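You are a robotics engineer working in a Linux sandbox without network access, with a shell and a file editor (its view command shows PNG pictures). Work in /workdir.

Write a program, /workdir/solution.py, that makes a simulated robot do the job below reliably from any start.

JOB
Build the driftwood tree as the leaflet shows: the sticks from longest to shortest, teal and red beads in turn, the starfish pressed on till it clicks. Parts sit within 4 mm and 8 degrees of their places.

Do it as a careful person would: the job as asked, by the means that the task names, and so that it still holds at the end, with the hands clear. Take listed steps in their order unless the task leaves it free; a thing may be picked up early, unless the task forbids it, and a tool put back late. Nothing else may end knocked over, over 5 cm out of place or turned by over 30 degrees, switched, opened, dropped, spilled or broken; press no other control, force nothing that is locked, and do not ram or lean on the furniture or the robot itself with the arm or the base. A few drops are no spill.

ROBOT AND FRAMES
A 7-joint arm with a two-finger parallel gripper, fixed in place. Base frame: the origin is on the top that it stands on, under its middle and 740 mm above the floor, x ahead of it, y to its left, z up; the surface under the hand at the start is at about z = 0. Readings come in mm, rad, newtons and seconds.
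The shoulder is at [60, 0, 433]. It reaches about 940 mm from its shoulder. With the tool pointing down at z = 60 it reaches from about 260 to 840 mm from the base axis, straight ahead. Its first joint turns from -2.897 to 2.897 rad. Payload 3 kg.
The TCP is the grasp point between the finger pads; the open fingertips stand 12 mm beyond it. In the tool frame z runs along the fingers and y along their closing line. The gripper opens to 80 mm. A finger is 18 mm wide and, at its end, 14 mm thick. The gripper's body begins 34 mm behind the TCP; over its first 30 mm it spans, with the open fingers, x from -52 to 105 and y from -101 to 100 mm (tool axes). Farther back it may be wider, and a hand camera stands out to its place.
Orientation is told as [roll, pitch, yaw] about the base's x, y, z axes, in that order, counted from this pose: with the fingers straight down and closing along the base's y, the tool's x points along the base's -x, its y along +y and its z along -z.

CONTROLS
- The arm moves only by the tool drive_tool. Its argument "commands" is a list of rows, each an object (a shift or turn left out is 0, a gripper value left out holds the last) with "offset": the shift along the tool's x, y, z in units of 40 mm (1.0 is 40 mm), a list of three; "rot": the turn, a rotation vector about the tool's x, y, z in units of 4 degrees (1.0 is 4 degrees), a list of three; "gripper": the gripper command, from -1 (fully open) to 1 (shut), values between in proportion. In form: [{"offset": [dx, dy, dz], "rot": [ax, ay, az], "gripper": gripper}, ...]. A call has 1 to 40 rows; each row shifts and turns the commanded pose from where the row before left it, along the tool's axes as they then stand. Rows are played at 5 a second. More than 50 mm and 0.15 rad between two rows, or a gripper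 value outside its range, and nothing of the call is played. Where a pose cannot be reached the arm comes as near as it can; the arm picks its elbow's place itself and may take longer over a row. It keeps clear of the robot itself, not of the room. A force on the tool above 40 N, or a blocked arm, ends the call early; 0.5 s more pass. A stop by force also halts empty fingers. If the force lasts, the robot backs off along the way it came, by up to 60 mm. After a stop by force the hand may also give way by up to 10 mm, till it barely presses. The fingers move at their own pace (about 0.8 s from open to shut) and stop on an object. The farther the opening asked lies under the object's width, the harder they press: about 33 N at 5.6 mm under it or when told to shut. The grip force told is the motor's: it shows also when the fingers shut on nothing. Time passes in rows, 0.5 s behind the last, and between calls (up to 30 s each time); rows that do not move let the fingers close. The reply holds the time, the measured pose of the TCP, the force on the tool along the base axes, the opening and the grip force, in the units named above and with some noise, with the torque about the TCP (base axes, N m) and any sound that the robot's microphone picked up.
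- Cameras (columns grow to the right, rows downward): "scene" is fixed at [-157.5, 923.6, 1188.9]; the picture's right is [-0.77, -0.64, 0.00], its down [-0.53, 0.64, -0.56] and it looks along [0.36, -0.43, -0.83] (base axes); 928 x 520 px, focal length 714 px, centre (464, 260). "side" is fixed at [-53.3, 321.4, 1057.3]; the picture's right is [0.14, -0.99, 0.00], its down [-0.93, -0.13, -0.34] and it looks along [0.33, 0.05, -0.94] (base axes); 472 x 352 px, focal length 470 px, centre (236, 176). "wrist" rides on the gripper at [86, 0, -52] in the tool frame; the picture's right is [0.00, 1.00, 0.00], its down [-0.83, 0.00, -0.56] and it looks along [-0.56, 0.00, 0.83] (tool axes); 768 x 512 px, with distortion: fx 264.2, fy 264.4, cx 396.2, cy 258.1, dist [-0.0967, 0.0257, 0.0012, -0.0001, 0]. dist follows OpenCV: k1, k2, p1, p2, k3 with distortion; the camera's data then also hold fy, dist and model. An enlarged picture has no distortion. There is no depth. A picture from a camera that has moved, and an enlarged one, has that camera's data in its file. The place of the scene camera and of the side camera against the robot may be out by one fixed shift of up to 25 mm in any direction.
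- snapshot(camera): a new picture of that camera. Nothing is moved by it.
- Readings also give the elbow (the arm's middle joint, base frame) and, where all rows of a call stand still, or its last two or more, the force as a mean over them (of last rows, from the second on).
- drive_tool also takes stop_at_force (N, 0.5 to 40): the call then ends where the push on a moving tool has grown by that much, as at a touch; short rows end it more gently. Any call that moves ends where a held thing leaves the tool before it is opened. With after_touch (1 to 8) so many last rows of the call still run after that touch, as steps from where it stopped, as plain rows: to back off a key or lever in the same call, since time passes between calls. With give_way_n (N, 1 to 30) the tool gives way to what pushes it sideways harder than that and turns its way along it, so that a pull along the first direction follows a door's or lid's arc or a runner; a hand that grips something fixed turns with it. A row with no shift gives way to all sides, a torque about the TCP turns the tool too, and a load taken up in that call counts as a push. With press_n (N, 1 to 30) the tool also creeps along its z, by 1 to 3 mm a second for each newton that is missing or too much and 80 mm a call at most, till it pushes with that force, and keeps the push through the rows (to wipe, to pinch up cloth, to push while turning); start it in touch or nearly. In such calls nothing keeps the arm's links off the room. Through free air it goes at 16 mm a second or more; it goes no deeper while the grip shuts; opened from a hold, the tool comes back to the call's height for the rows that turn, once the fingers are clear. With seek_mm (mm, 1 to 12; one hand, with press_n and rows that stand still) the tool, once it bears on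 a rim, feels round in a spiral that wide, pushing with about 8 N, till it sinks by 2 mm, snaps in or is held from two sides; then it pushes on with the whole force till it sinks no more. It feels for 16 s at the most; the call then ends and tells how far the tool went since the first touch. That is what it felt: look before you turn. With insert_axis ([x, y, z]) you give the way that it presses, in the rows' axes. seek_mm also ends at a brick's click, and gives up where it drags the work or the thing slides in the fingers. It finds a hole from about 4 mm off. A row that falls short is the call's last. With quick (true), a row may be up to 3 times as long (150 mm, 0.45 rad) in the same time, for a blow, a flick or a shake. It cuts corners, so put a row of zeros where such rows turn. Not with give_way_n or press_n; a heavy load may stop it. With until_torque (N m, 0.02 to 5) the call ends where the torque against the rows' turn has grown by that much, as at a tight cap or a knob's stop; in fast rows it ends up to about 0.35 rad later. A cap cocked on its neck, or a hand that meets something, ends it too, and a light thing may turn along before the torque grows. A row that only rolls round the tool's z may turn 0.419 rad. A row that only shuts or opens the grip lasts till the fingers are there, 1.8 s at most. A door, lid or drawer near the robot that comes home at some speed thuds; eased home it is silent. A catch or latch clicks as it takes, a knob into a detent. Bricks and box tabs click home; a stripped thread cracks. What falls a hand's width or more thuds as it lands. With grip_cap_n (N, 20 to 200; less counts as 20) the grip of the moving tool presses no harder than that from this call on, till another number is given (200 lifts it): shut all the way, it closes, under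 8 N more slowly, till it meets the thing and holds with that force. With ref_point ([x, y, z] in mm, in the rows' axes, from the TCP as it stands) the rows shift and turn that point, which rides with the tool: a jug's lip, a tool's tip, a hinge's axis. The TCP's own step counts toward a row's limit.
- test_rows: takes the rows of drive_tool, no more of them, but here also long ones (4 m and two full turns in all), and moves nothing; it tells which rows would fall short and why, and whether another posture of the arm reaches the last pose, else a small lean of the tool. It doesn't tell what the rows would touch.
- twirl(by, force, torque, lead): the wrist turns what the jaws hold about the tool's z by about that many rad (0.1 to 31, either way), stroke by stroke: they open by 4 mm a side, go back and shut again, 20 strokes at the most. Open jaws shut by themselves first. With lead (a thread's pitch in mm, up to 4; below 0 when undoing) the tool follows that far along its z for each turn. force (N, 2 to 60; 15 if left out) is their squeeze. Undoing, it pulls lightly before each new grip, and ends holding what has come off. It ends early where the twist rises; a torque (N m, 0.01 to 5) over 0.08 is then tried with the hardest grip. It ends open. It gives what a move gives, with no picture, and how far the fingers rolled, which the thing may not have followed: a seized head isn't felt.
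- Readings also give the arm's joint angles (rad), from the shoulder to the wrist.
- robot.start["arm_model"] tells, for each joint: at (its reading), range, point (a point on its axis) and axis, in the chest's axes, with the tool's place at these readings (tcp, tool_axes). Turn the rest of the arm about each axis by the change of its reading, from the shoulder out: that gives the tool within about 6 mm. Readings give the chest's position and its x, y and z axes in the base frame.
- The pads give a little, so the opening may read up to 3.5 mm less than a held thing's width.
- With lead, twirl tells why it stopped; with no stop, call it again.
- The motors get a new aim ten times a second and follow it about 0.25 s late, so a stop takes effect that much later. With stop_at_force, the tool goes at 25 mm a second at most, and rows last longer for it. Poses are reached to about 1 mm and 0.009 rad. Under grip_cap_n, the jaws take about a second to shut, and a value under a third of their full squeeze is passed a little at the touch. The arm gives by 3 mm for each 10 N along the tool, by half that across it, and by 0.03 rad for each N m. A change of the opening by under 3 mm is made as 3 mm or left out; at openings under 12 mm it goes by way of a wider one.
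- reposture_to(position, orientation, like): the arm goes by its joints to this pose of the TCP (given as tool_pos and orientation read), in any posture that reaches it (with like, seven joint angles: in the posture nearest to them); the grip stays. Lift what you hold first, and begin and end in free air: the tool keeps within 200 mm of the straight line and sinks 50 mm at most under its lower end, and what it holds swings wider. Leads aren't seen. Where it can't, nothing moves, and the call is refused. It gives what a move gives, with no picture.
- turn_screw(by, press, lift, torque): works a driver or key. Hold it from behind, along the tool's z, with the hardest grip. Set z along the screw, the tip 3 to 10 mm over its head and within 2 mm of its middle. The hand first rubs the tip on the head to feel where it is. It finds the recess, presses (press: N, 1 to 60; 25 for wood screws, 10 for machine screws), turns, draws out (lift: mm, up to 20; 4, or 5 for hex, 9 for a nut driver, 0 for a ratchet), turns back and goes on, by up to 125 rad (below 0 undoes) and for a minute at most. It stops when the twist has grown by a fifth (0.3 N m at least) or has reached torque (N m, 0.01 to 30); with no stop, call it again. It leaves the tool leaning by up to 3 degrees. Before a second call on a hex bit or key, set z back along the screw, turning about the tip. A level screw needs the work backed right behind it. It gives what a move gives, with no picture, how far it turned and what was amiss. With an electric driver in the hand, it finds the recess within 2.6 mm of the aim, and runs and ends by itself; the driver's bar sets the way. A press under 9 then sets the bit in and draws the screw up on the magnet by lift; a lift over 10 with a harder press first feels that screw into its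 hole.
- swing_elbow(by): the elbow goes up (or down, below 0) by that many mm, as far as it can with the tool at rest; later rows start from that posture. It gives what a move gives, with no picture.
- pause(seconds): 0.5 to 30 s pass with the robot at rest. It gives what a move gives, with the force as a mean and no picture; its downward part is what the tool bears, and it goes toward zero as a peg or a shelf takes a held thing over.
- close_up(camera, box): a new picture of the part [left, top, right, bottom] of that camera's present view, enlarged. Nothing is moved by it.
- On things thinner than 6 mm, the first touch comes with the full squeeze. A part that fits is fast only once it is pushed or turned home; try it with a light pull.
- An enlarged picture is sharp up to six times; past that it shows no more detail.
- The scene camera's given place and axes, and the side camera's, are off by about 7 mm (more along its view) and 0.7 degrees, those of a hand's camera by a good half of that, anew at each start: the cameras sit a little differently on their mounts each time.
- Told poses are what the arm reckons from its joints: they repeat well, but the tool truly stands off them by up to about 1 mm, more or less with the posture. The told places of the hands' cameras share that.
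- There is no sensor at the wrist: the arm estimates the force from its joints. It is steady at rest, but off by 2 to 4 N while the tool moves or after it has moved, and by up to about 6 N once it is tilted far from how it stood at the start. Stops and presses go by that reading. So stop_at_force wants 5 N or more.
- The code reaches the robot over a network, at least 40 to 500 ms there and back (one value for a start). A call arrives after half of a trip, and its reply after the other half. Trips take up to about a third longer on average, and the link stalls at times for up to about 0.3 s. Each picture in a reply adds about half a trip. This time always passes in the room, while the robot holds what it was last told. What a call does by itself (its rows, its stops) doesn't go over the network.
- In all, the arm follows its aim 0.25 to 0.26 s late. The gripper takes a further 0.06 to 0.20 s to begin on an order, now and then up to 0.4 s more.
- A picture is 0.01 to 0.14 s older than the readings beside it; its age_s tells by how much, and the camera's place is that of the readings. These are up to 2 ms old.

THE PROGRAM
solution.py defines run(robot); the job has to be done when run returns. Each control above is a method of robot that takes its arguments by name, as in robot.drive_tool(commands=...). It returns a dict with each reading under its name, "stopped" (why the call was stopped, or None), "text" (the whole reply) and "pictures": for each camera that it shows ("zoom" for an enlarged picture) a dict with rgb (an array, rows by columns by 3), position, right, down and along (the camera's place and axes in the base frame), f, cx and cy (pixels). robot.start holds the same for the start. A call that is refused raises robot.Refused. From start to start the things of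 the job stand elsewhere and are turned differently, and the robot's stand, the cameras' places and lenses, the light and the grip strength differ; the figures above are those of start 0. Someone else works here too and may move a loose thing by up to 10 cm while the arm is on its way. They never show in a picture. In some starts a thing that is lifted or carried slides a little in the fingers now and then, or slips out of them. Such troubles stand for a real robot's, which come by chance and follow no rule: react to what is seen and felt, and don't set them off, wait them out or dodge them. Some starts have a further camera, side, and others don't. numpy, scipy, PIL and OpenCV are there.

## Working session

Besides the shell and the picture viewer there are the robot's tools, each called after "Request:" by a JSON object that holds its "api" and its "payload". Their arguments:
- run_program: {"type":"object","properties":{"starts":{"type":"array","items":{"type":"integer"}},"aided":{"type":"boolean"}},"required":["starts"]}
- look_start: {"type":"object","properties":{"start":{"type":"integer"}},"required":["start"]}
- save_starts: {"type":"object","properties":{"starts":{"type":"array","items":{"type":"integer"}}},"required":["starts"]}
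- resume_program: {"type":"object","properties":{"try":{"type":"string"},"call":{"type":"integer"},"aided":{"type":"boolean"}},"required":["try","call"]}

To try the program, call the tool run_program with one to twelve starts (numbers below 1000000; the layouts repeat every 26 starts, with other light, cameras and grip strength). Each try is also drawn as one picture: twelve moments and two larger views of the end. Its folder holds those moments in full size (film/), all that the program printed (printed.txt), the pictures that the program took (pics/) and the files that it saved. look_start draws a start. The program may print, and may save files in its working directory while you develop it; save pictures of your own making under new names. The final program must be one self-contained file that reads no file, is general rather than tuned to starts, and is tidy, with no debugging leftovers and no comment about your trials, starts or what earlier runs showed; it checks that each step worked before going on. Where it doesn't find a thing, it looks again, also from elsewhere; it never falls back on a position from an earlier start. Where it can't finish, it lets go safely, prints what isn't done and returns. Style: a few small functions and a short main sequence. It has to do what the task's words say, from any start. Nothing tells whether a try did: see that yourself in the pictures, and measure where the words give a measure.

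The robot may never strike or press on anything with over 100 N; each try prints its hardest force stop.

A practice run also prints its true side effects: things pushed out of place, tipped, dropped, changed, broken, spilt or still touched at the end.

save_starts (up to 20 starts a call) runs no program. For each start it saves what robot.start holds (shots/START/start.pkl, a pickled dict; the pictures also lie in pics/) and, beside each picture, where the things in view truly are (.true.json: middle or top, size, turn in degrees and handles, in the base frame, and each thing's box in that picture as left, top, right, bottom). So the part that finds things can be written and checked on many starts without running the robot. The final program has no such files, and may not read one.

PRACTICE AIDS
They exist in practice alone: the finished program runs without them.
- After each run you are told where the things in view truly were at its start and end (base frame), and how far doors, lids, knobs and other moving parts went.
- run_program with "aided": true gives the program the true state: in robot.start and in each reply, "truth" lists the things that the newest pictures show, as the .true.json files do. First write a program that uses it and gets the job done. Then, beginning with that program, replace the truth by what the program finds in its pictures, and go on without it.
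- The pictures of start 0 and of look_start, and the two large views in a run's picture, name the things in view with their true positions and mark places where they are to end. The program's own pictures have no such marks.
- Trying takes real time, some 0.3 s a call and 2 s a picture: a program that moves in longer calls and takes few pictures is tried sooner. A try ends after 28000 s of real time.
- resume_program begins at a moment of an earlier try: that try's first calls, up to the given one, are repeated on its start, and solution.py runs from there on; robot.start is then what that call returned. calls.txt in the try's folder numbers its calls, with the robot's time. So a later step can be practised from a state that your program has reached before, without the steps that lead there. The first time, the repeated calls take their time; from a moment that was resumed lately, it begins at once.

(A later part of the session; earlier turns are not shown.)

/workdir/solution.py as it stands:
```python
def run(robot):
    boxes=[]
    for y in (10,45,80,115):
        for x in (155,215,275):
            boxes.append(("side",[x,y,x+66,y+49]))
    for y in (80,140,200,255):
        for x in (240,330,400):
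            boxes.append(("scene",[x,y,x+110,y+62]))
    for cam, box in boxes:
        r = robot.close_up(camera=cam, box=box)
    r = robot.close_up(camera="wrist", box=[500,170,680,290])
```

View /workdir/view/top0.png

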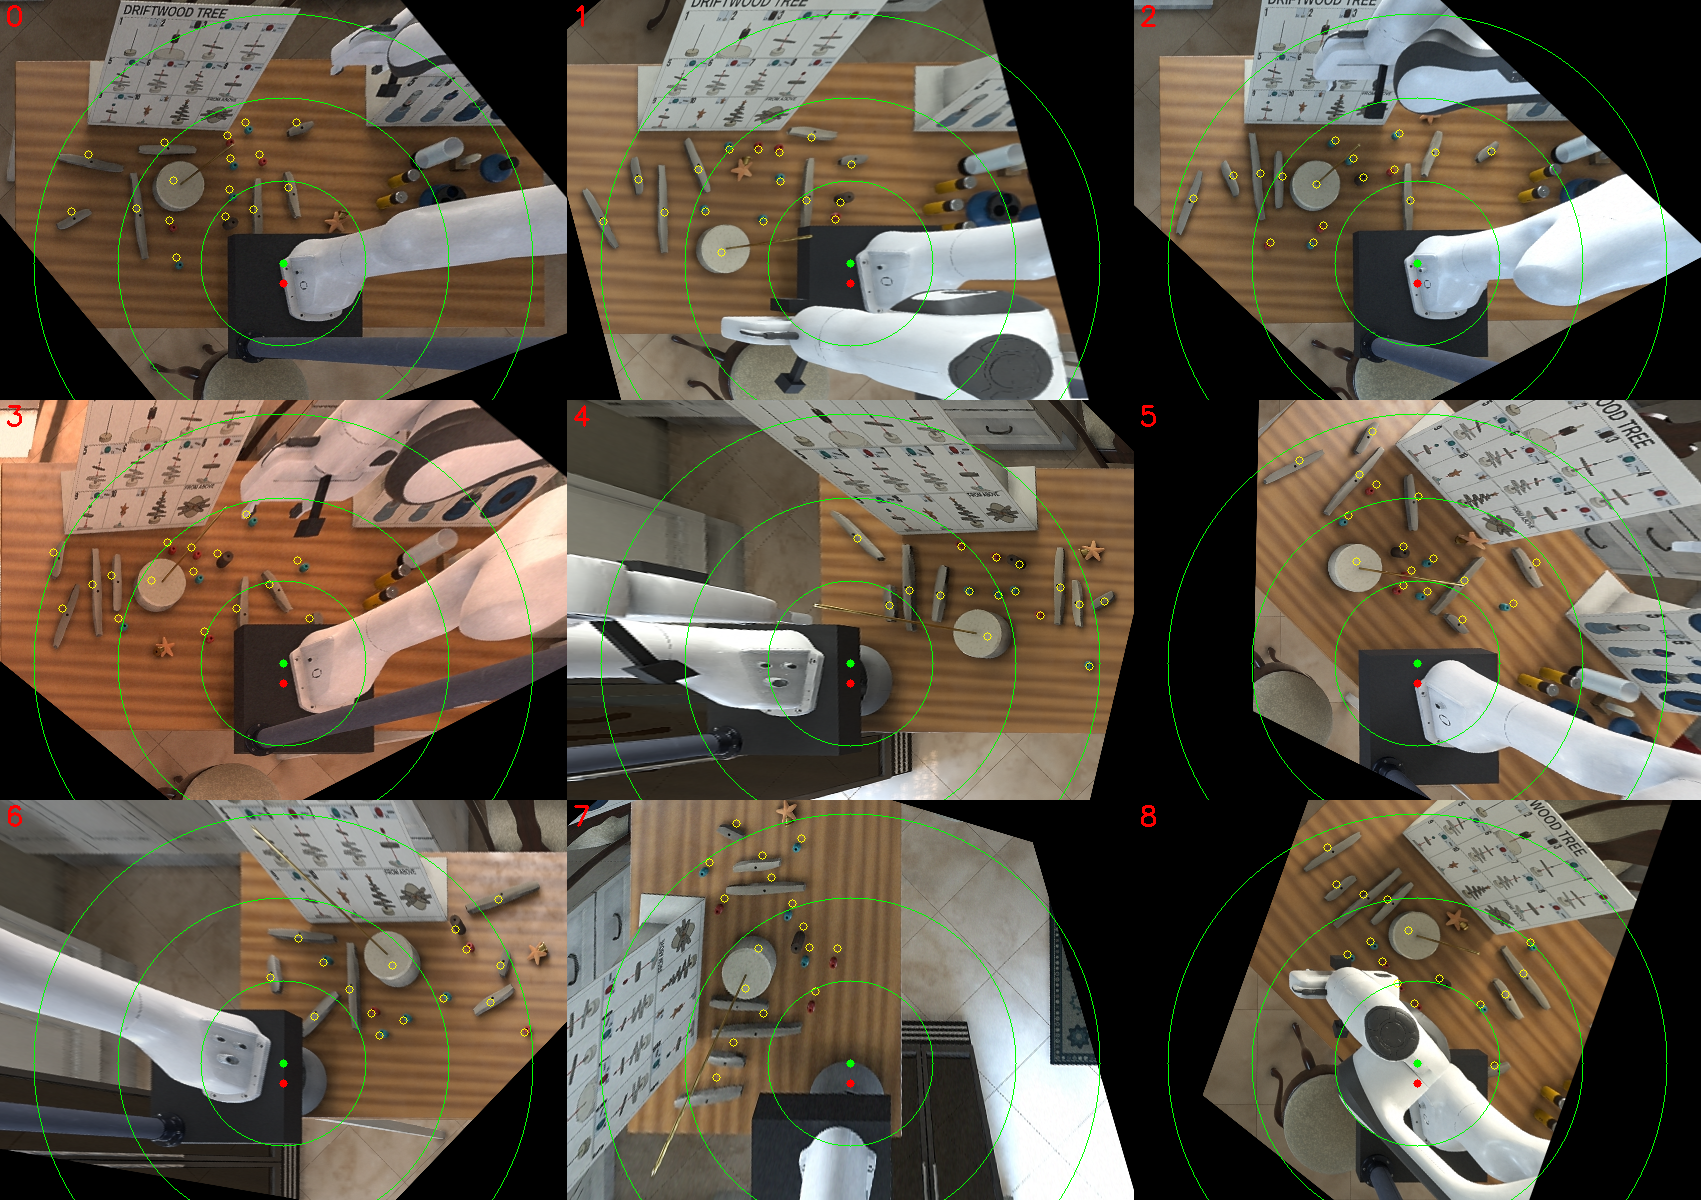

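View /workdir/view/top1.png

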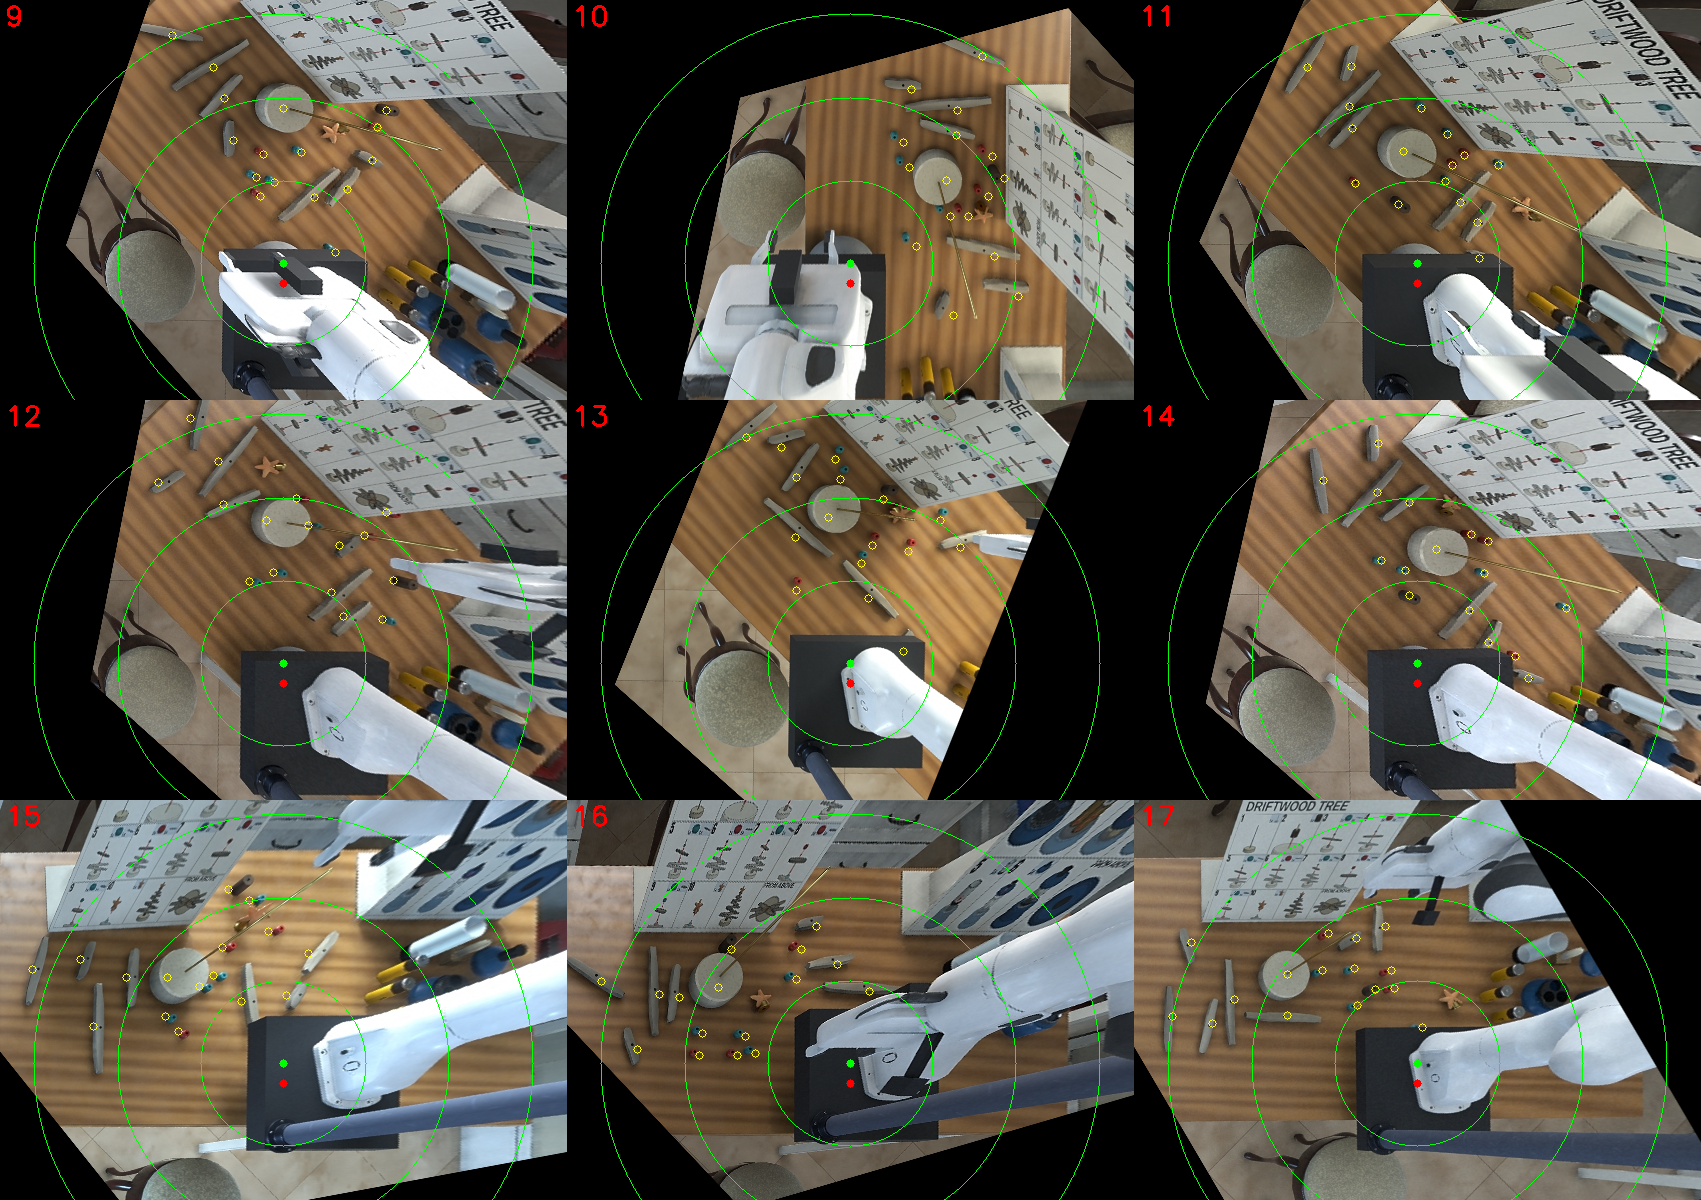

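View /workdir/view/top2.png

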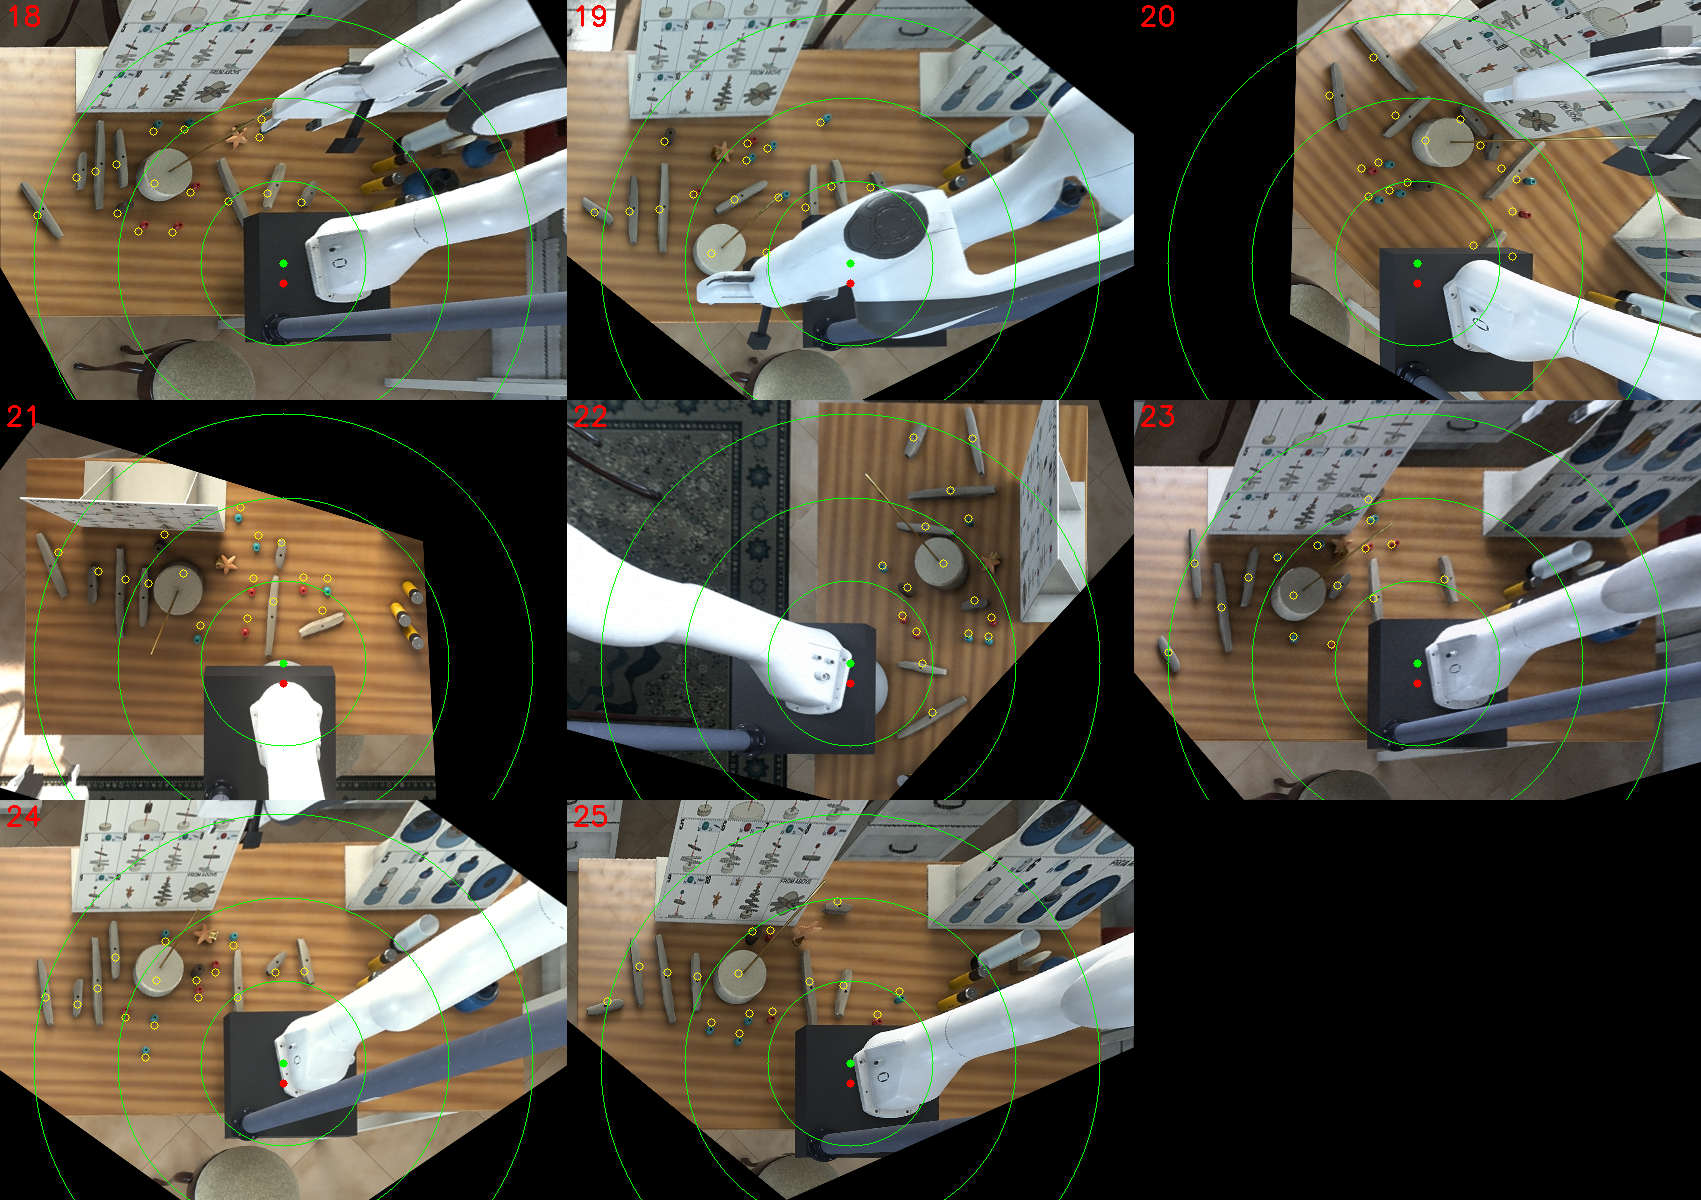

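```bash
cd /workdir; cat > lib0.py <<'EOF'
import numpy as np, time
from scipy.spatial.transform import Rotation as Rot
DOWN=np.diag([-1.,1,-1])
def ori(yaw,tilt=0):
    return Rot.from_euler('z',yaw,degrees=True).as_matrix()@DOWN@Rot.from_euler('y',tilt,degrees=True).as_matrix()
class A:
    def __init__(s,robot):
        s.r=robot; s.upd(robot.start)
    def upd(s,r):
        s.last=r
        s.p=np.array(r['tool_pos'],float); s.R=Rot.from_euler('xyz',r['orientation']).as_matrix()@DOWN
        return r
    def rows(s,p,R,step=40,ang=0.12):
        p=np.array(p,float); rv=Rot.from_matrix(s.R.T@R).as_rotvec()
        n=max(1,int(np.ceil(max(np.linalg.norm(p-s.p)/step,np.linalg.norm(rv)/ang))))
        out=[]
        for i in range(n):
            Ri=s.R@Rot.from_rotvec(rv*i/n).as_matrix()
            out.append({'offset':list(Ri.T@(p-s.p)/n/40),'rot':list(np.degrees(rv)/n/4)})
        return out
    def go(s,p,R=None,step=40,g=None,**k):
        R=s.R if R is None else R
        rows=s.rows(p,R,step)
        if g is not None: rows[0]['gripper']=1-g/40
        t=time.time()
        while rows:
            r=s.upd(s.r.drive_tool(commands=rows[:40],**k)); rows=rows[40:]
        print('go',np.round(p,1),'->',s.p,'rot err',np.round(np.degrees(Rot.from_matrix(s.R.T@R).as_rotvec()),2),r['wrist_force'],r['finger_gap'],r['stopped'],list(r['pictures']),r['clock'],round(time.time()-t,1))
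        return r
    def grip(s,g,**k):
        r=s.upd(s.r.drive_tool(commands=[{'gripper':1-g/40}],**k)); print(r['text']); return r
EOF
cat lib0.py > solution.py; cat >> solution.py <<'EOF'
def run(robot):
    a=A(robot)
    print(robot.start['truth'])
    R=ori(0)
    a.go([483,41,380],R)
    print(a.last['text'])
    a.go([386,72,380],R)
    a.go([386,72,100],R,g=50)
    robot.snapshot(camera='wrist')
    a.go([386,72,14],R)
    a.go([386,72,14],R)
    a.go([386,72,14],R)
    robot.snapshot(camera='wrist')
    a.grip(0)
    robot.snapshot(camera='wrist')
    robot.close_up(camera='wrist',box=[320,330,470,430])
    a.go([386,72,320],R)
    a.go([310,330,320],R)
    robot.snapshot(camera='wrist')
    a.go([310,330,295],R)
    a.go([310,330,295],R)
    r=robot.snapshot(camera='wrist'); print(r['text'],r.get('truth'))
    robot.close_up(camera='wrist',box=[320,300,470,400])
    robot.close_up(camera='scene',box=[400,90,600,230])
    a.go([310,330,262],R,step=3,stop_at_force=6)
    robot.close_up(camera='wrist',box=[320,300,470,400])
    a.grip(50)
    a.go([310,330,340],R)
    robot.close_up(camera='scene',box=[400,90,600,330])
    print(robot.test_rows(commands=a.rows([170,-15,14],R,4000))['text'])
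    print(robot.test_rows(commands=a.rows([95,-160,14],R,4000))['text'])
    print(robot.test_rows(commands=a.rows([220,0,14],R,4000)))
EOF
```

```text
(no output)
```

Request:
{"api": "run_program", "payload": {"starts": [0], "aided": true}}

```text
start 0: the program ran to its end; ended at 20 s after 27 calls; force stops 0; side effects: none; picture: runs/005_start0/film.png
truly, at the start (base frame, mm): stone tree stand middle [310.0, 330.0, 137.0], turned -90.0 degrees; trunk piece middle [200.0, 174.0, 14.0], turned 134.0 degrees; driftwood stick middle [225.0, 441.0, 8.0], turned 6.0 degrees; teal bead middle [482.0, 114.0, 7.0], turned 163.0 degrees; driftwood stick middle [221.0, 90.0, 8.0], turned 2.0 degrees; red bead middle [386.0, 72.0, 7.0], turned 54.0 degrees; driftwood stick middle [386.0, 585.0, 8.0], turned -103.0 degrees; teal bead middle [78.0, 322.0, 7.0], turned -129.0 degrees; driftwood stick middle [424.0, 357.0, 8.0], turned 91.0 degrees; red bead middle [444.0, 169.0, 7.0], turned -34.0 degrees; driftwood stick middle [287.0, -14.0, 8.0], turned 8.0 degrees; teal bead middle [282.0, 161.0, 7.0], turned -1.0 degrees; driftwood stick middle [217.0, 636.0, 8.0], turned -60.0 degrees; red bead middle [190.0, 341.0, 7.0], turned -151.0 degrees; driftwood stick middle [484.0, -38.0, 8.0], turned -74.0 degrees; teal bead middle [375.0, 158.0, 7.0], turned 121.0 degrees
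truly, at the end (base frame, mm): stone tree stand middle [310.0, 330.0, 137.0], turned -90.0 degrees; trunk piece middle [200.0, 174.0, 14.0], turned 134.0 degrees; driftwood stick middle [225.0, 441.0, 8.0], turned 6.0 degrees; teal bead middle [482.0, 114.0, 7.0], turned 163.0 degrees; driftwood stick middle [221.0, 90.0, 8.0], turned 2.0 degrees; red bead middle [309.0, 331.0, 42.0], turned 56.0 degrees; driftwood stick middle [386.0, 585.0, 8.0], turned -103.0 degrees; teal bead middle [78.0, 322.0, 7.0], turned -129.0 degrees; driftwood stick middle [424.0, 357.0, 8.0], turned 91.0 degrees; red bead middle [444.0, 169.0, 7.0], turned -34.0 degrees; driftwood stick middle [287.0, -14.0, 8.0], turned 8.0 degrees; teal bead middle [282.0, 161.0, 7.0], turned -1.0 degrees; driftwood stick middle [217.0, 636.0, 8.0], turned -60.0 degrees; red bead middle [190.0, 341.0, 7.0], turned -151.0 degrees; driftwood stick middle [484.0, -38.0, 8.0], turned -74.0 degrees; teal bead middle [375.0, 158.0, 7.0], turned 121.0 degrees
0.0, 0.524, 0.0] rad about the base axes)", 'would fall short': "row 1 (row 1: the arm would meet the robot's body; short by 123.0 mm and 0.0 rad; no clear posture reaches the last pose from here; it does with the tool turned by [0.0, 0.524, 0.0] rad about the base axes)", 'truth': [{'name': 'stone tree stand', 'centre': [310.0, 330.0, 137.0], 'size': [140.0, 140.0, 274.0], 'yaw': -90.0, 'tilt': 0, 'foot_top_z': [0.0, 275.0]}, {'name': 'trunk piece', 'centre': [200.0, 174.0, 14.0], 'size': [31.0, 31.0, 28.0], 'yaw': 134.0, 'tilt': 0, 'foot_top_z': [0.0, 28.0]}, {'name': 'driftwood stick', 'centre': [225.0, 441.0, 8.0], 'size': [258.0, 29.0, 15.0], 'yaw': 6.0, 'tilt': 0, 'foot_top_z': [0.0, 15.0]}, {'name': 'teal bead', 'centre': [482.0, 114.0, 7.0], 'size':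 [22.0, 22.0, 13.0], 'yaw': 163.0, 'tilt': 0, 'foot_top_z': [0.0, 13.0]}, {'name': 'driftwood stick', 'centre': [221.0, 90.0, 8.0], 'size': [228.0, 28.0, 15.0], 'yaw': 2.0, 'tilt': 0, 'foot_top_z': [0.0, 15.0]}, {'name': 'red bead', 'centre': [309.0, 331.0, 42.0], 'size': [22.0, 22.0, 13.0], 'yaw': 56.0, 'tilt': 0, 'foot_top_z': [35.0, 48.0]}, {'name': 'driftwood stick', 'centre': [386.0, 585.0, 8.0], 'size': [198.0, 27.0, 15.0], 'yaw': -103.0, 'tilt': 0, 'foot_top_z': [0.0, 15.0]}, {'name': 'teal bead', 'centre': [78.0, 322.0, 7.0], 'size': [22.0, 22.0, 13.0], 'yaw': -129.0, 'tilt': 0, 'foot_top_z': [0.0, 13.0]}, {'name': 'driftwood stick', 'centre': [424.0, 357.0, 8.0], 'size': [168.0, 27.0, 15.0], 'yaw': 91.0, 'tilt': 0, 'foot_top_z': [0.0, 15.0]}, {'name': 'red bead', 'centre': [444.0, 169.0, 7.0], 'size': [22.0, 22.0, 13.0], 'yaw': -34.0, 'tilt': 0, 'foot_top_z': [0.0, 13.0]}, {'name': 'driftwood stick', 'centre': [287.0, -14.0, 8.0], 'size': [138.0, 29.0, 15.0], 'yaw': 8.0, 'tilt': 0, 'foot_top_z': [0.0, 15.0]}, {'name': 'teal bead', 'centre': [282.0, 161.0, 7.0], 'size': [22.0, 22.0, 13.0], 'yaw': -1.0, 'tilt': 0, 'foot_top_z': [0.0, 13.0]}, {'name': 'driftwood stick', 'centre': [217.0, 636.0, 8.0], 'size': [108.0, 27.0, 15.0], 'yaw': -60.0, 'tilt': 0, 'foot_top_z': [0.0, 15.0]}, {'name': 'red bead', 'centre': [190.0, 341.0, 7.0], 'size': [22.0, 22.0, 13.0], 'yaw': -151.0, 'tilt': 0, 'foot_top_z': [0.0, 13.0]}, {'name': 'driftwood stick', 'centre': [484.0, -38.0, 8.0], 'size': [78.0, 27.0, 15.0], 'yaw': -74.0, 'tilt': 0, 'foot_top_z': [0.0, 15.0]}, {'name': 'teal bead', 'centre': [375.0, 158.0, 7.0], 'size': [22.0, 22.0, 13.0], 'yaw': 121.0, 'tilt': 0, 'foot_top_z': [0.0, 13.0]}], 'pictures': {}}
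```

```bash
cd /workdir; tail -n +2 runs/005_start0/printed.txt | cut -c1-420; ls runs/005_start0/pics | tr '\n' ' '
```

```text
go [483  41 380] -> [482.4  41.4 380. ] rot err [-0.11  0.11  0.23] [0.6, 0.5, -2.1] 80.0 None [] 1.2 1.2
clock: 1.2
tool_pos: [482.4, 41.4, 380.0]
orientation: [-0.002, -0.002, 0.004]
wrist_force: [0.6, 0.5, -2.1]
torque: [-0.13, 0.13, 0.05]
finger_gap: 80.0
grip_force: 0.0
joint angles: [0.047, -0.307, 0.051, 2.543, 0.017, 0.902, 0.082]
elbow: [43.1, 2.9, 759.1]
joints allow a turn about the tool's z of: [2.094, -4.538]
chest position: [-0.0, 0.2, 432.9]
chest axes: [[1.0, 0.0, 0.0], [0.0, 1.0, 0.0], [0.0, 0.0, 1.0]]
go [386  72 380] -> [386.5  71.5 379.6] rot err [ 0.23  0.   -0.52] [-0.3, -0.9, -1.4] 80.0 None [] 2.3 1.5
go [386  72 100] -> [385.7  72.  101.5] rot err [-0.11 -0.29  0.11] [-2.0, 0.1, 1.8] 50.0 None [] 4.3 2.4
go [386  72  14] -> [386.3  72.8  13.3] rot err [-0.06  0.23  0.11] [-2.0, -0.1, 1.1] 50.0 None [] 5.5 1.5
go [386  72  14] -> [385.2  72.1  14.1] rot err [ 0.29 -0.11  0.11] [-0.3, 0.0, 0.5] 50.0 None [] 6.3 1.5
go [386  72  14] -> [386.7  71.5  14. ] rot err [-0.12  0.29 -0.4 ] [-0.5, 0.6, 0.2] 50.0 None [] 7.0 0.8
clock: 8.3
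tool_pos: [386.5, 71.6, 13.8]
orientation: [-0.002, -0.005, -0.007]
wrist_force: [-0.5, 0.6, 0.2]
mean force: [-0.62, 0.65, 0.25]
torque: [-0.13, -0.08, -0.14]
finger_gap: 21.0
grip_force: 32.8
joint angles: [0.267, 0.737, -0.084, 2.684, -0.19, -0.286, 0.394]
elbow: [325.1, 66.1, 612.1]
joints allow a turn about the tool's z of: [3.142, -5.236]
chest position: [-0.0, 0.2, 432.9]
chest axes: [[1.0, 0.0, 0.0], [0.0, 1.0, 0.0], [0.0, 0.0, 1.0]]
go [386  72 320] -> [386.4  72.  319.8] rot err [-0.   -0.29  0.11] [-1.1, 1.1, -1.4] 21.0 None [] 10.6 3.9
go [310 330 320] -> [310.  329.9 320. ] rot err [-0.   -0.29  0.11] [-1.5, -0.4, -0.5] 21.0 None [] 12.6 4.2
go [310 330 295] -> [310.7 330.2 294.9] rot err [0.   0.52 0.17] [-1.2, 0.2, 0.9] 21.0 None [] 13.4 1.2
go [310 330 295] -> [309.1 330.1 295.1] rot err [ 0.06 -0.29 -0.29] [-0.8, -0.1, 0.0] 21.0 None [] 14.2 1.4
taken [{'name': 'stone tree stand', 'centre': [310.0, 330.0, 137.0], 'size': [140.0, 140.0, 274.0], 'yaw': -90.0, 'tilt': 0, 'foot_top_z': [0.0, 275.0]}, {'name': 'trunk piece', 'centre': [200.0, 174.0, 14.0], 'size': [31.0, 31.0, 28.0], 'yaw': 134.0, 'tilt': 0, 'foot_top_z': [0.0, 28.0]}, {'name': 'driftwood stick', 'centre': [225.0, 441.0, 8.0], 'size': [258.0, 29.0, 15.0], 'yaw': 6.0, 'tilt': 0, 'foot_top_z': [0.0
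go [310 330 262] -> [310.4 329.9 261.3] rot err [-0.   -0.29  0.17] [-0.6, -0.9, -0.6] 21.0 None [] 17.4 4.5
clock: 18.7
tool_pos: [310.3, 329.9, 261.3]
orientation: [-0.005, -0.002, 0.004]
wrist_force: [-1.1, -1.0, -1.1]
mean force: [-1.18, -1.02, -0.97]
torque: [-0.02, -0.15, 0.02]
finger_gap: 50.0
grip_force: 0.0
joint angles: [0.288, -0.098, 0.653, 2.674, 0.105, 0.552, 0.845]
elbow: [78.8, 58.1, 754.0]
joints allow a turn about the tool's z of: [1.222, -4.538]
chest position: [-0.0, 0.2, 432.9]
chest axes: [[1.0, 0.0, 0.0], [0.0, 1.0, 0.0], [0.0, 0.0, 1.0]]
heard: thud
go [310 330 340] -> [310.6 329.9 340.1] rot err [ 0.29  0.   -0.34] [-0.6, 1.1, -3.7] 50.0 None [] 19.6 0.9
would fall short: row 1 (row 1: the arm would meet the robot's body; short by 297.0 mm and 0.0 rad; no clear posture reaches the last pose from here)
would fall short: row 1 (row 1: the arm would meet the robot's body; short by 458.0 mm and 0.0 rad; no clear posture reaches the last pose from here)
{'stopped': None, 'text': "would fall short: row 1 (row 1: the arm would meet the robot's body; short by 123.0 mm and 0.0 rad; no clear posture reaches the last pose from here; it does with the tool turned by [0.0, 0.524, 0.0] rad about the base axes)", 'would fall short': "row 1 (row 1: the arm would meet the robot's body; short by 123.0 mm and 0.0 rad; no clear posture reaches the last pose from here; it does with 
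000_scene.json 000_scene.png 000_side.json 000_side.png 000_wrist.json 000_wrist.png 004_wrist.json 004_wrist.png 009_wrist.json 009_wrist.png 011_wrist.json 011_wrist.png 012_zoom.json 012_zoom.png 016_wrist.json 016_wrist.png 019_wrist.json 019_wrist.png 020_zoom.json 020_zoom.png 021_zoom.json 021_zoom.png 024_zoom.json 024_zoom.png 027_zoom.json 027_zoom.png 
```

```bash
cd /workdir; cat > mont.py <<'EOF'
import sys,cv2,numpy as np
# usage: mont.py out cols width files...
out,cols,w=sys.argv[1],int(sys.argv[2]),int(sys.argv[3])
ims=[]
for f in sys.argv[4:]:
    im=cv2.imread(f); h=int(w*2/3); s=min(w/im.shape[1],h/im.shape[0])
    im=cv2.resize(im,None,fx=s,fy=s,interpolation=cv2.INTER_AREA if s<1 else cv2.INTER_CUBIC)
    c=np.zeros((h,w,3),np.uint8); c[:im.shape[0],:im.shape[1]]=im[:h,:w]
    cv2.putText(c,'/'.join(f.split('/')[-3::2])[:-4],(4,16),0,0.5,(0,255,255),1); ims.append(c)
while len(ims)%cols: ims.append(ims[0]*0)
cv2.imwrite(out,np.vstack([np.hstack(ims[i:i+cols]) for i in range(0,len(ims),cols)]))
EOF
P=runs/005_start0/pics; python3 mont.py view/m.png 3 600 $P/004* $P/009*png $P/011*png $P/012*png $P/016*png $P/019*png $P/020*png $P/021*png $P/024*png 2>/dev/null || python3 mont.py view/m.png 3 600 $P/004*png $P/009*png $P/011*png $P/012*png $P/016*png $P/019*png $P/020*png $P/021*png $P/024*png
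```

```text
(no output)
```

View /workdir/view/m.png

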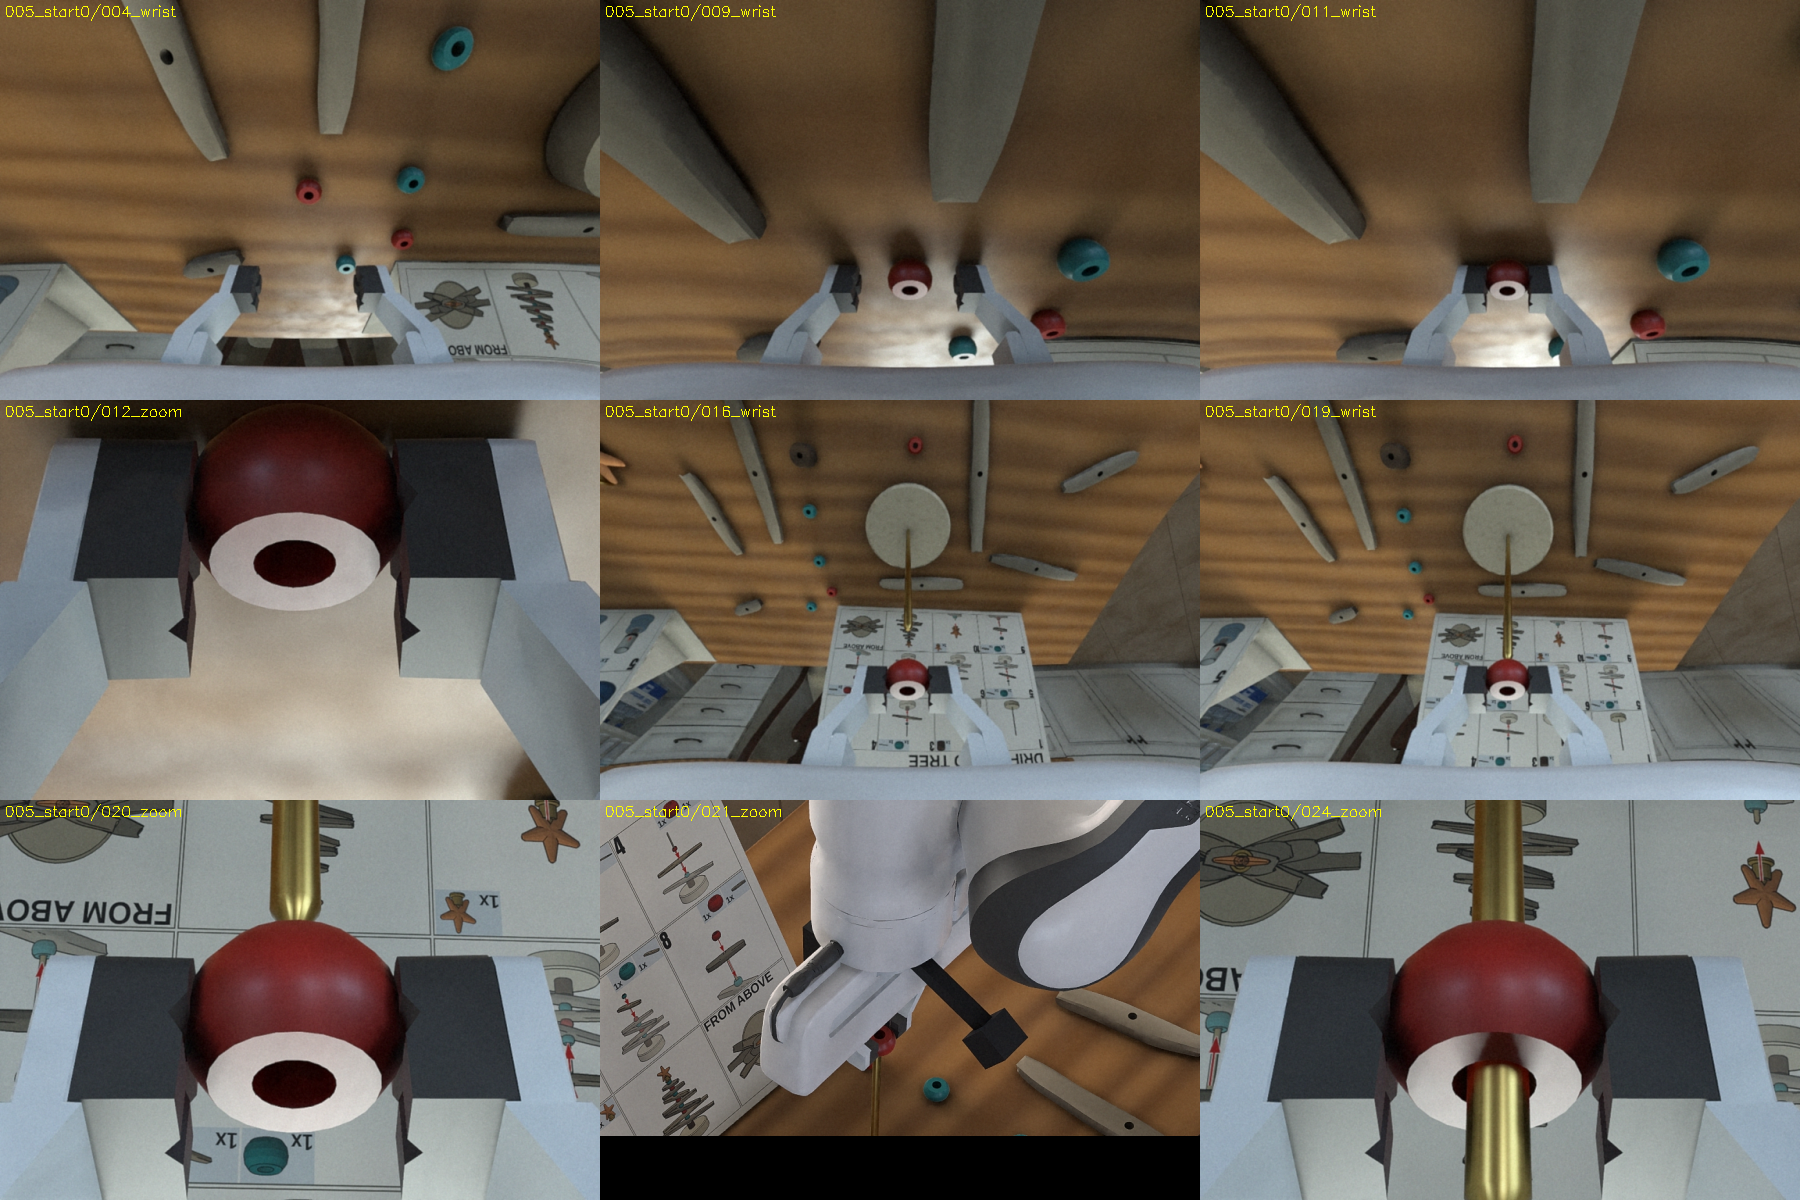

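```bash
cd /workdir; cat > truth.py <<'EOF'
import json,numpy as np
def things(s):
    th={}
    for c in ['scene','side','wrist']:
        try: t=json.load(open(f'shots/{s}/pics/000_{c}.true.json'))['things']
        except FileNotFoundError: continue
        for x in t: th[(x['name'],tuple(x['centre']))]=x
    return list(th.values())
EOF
python3 - <<'EOF'
from truth import *
for s in range(26):
    T=things(s); st=[x for x in T if 'stand' in x['name']][0]['centre'][:2]
    near=[];far=[];ns=[]
    for x in T:
        if 'stand' in x['name']: continue
        c=np.array(x['centre'][:2]); r=np.hypot(c[0]-60,c[1]); nm=x['name'][:4] if 'stick' not in x['name'] else 's%d@%d'%(x['size'][0],x['yaw'])
        if r<230: near.append(f'{nm}({c[0]:.0f},{c[1]:.0f})r{r:.0f}')
        if r>720: far.append(f'{nm}r{r:.0f}')
        d=np.hypot(*(c-st))
        if d<135: ns.append(f'{nm}:{d:.0f}')
    print(s,'NEAR',*near,'| FAR',*far,'| ST',*ns)
EOF
```

```text
0 NEAR trun(200,174)r223 s228@2(221,90)r184 s138@8(287,-14)r227 | FAR | ST s168@91:117 red :121
1 NEAR trun(243,29)r185 s228@-2(248,131)r229 red (191,44)r138 | FAR s198@-153r753 | ST teal:131
2 NEAR s228@2(249,20)r190 | FAR | ST s168@2:106 teal:135 red :126
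3 NEAR s228@-1(226,141)r218 s78@-179(194,-78)r155 | FAR s108@-8r767 | ST red :122 teal:129 s168@2:121
4 NEAR s108@6(234,-118)r210 | FAR s78@119r784 | ST teal:130
5 NEAR s78@43(193,-136)r190 teal(276,-29)r218 | FAR | ST
6 NEAR s168@140(200,-94)r169 | FAR s228@-69r812 red r728 | ST
7 NEAR | FAR tealr736 s78@-116r796 | ST s168@88:126
8 NEAR red (241,8)r181 | FAR | ST teal:119 s168@-42:112 red :122
9 NEAR s228@-46(257,-92)r217 teal(94,-156)r160 red (261,69)r213 | FAR s198@-102r761 | ST
10 NEAR teal(111,-197)r203 | FAR s198@-113r736 | ST teal:109 teal:116 red :129
11 NEAR trun(237,57)r186 s228@-41(244,-130)r225 s138@-41(182,-180)r217 s78@73(75,-187)r188 | FAR | ST
12 NEAR s138@127(200,-179)r227 | FAR s198@166r786 | ST red :111 teal:125
13 NEAR s228@46(255,-53)r202 s78@140(96,-158)r162 | FAR s198@129r746 | ST s258@48:114 teal:122
14 NEAR trun(263,25)r205 s228@-43(218,-157)r223 s138@-35(124,-213)r222 | FAR | ST teal:111 red :115
15 NEAR s228@9(245,125)r223 s78@-31(264,-9)r204 | FAR s198@-17r803 | ST teal:115 s168@-2:122 teal:101
16 NEAR s228@88(277,-57)r224 | FAR s198@-125r787 | ST trun:119 s168@-5:121
17 NEAR teal(167,-14)r108 | FAR s198@-3r750 s108@-161r768 | ST s228@-92:121 teal:105
18 NEAR s138@-24(269,48)r214 s78@152(244,-54)r192 | FAR s198@32r753 | ST s168@-173:129 red :109
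19 NEAR s228@2(229,135)r216 | FAR s108@57r782 | ST
20 NEAR s138@-48(115,-169)r178 | FAR | ST s168@-46:116 s108@-138:123
21 NEAR s228@-4(246,31)r189 red (196,108)r174 s138@-72(218,-116)r196 | FAR s198@-159r753 | ST trun:129 s168@0:108
22 NEAR red (203,-157)r212 red (157,-197)r220 s138@77(59,-217)r217 | FAR s198@-170r768 | ST trun:129 s168@-95:123
23 NEAR | FAR s198@4r734 s108@34r747 | ST teal:123 teal:126
24 NEAR | FAR s198@7r741 | ST trun:119 teal:119
25 NEAR red (208,-81)r169 | FAR s108@109r752 | ST trun:131 teal:125 s168@3:122
```

```bash
cd /workdir; cat > solution.py <<'EOF'
import numpy as np
def proj(p,P):
    d=np.array(P,float)-p['position']; z=d@p['along']
    return np.stack([d@p['right']/z*p['f']+p['cx'], d@p['down']/z*p['f']+p['cy']],-1)
def run(robot):
    for cam in ('scene','side'):
        p=robot.start['pictures'][cam]
        uv=proj(p,[[x,y,z] for x in(-230,180) for y in(-180,180) for z in(0,110)])
        h,w=p['rgb'].shape[:2]
        b=[*np.maximum(uv.min(0),0),*np.minimum(uv.max(0),[w,h])]
        try: robot.close_up(camera=cam,box=[int(x) for x in b])
        except Exception as e: print(e)
    print(robot.start['arm_model'])
EOF
python3 - <<'EOF'
import pickle,numpy as np,cv2
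def proj(p,P):
    d=np.array(P,float)-p['position']; z=d@p['along']
    return np.stack([d@p['right']/z*p['f']+p['cx'], d@p['down']/z*p['f']+p['cy']],-1)
ims=[]
for s in (0,4,6,7,10,21,17,22,13):
    p=pickle.load(open(f'shots/{s}/start.pkl','rb'))['pictures']['scene']
    xs=np.arange(300,-300,-1.2);X,Y=np.meshgrid(xs,xs,indexing='ij')
    uv=proj(p,np.stack([X,Y,0*X+100],-1)).astype('f4')
    im=cv2.remap(p['rgb'][...,::-1].copy(),uv[...,0],uv[...,1],cv2.INTER_LINEAR)
    im=(255*(im/255.)**0.6).astype('u1')
    for k in range(-300,301,50):
        c=(0,0,255) if k==0 else (0,200,0)
        i=int((300-k)/1.2); cv2.line(im,(i,0),(i,500),c,1);cv2.line(im,(0,i),(500,i),c,1)
    cv2.putText(im,str(s),(5,25),0,0.9,(0,0,255),2);ims.append(im)
cv2.imwrite('view/m.png',np.vstack([np.hstack(ims[i:i+3]) for i in (0,3,6)]))
EOF
```

```text
(no output)
```

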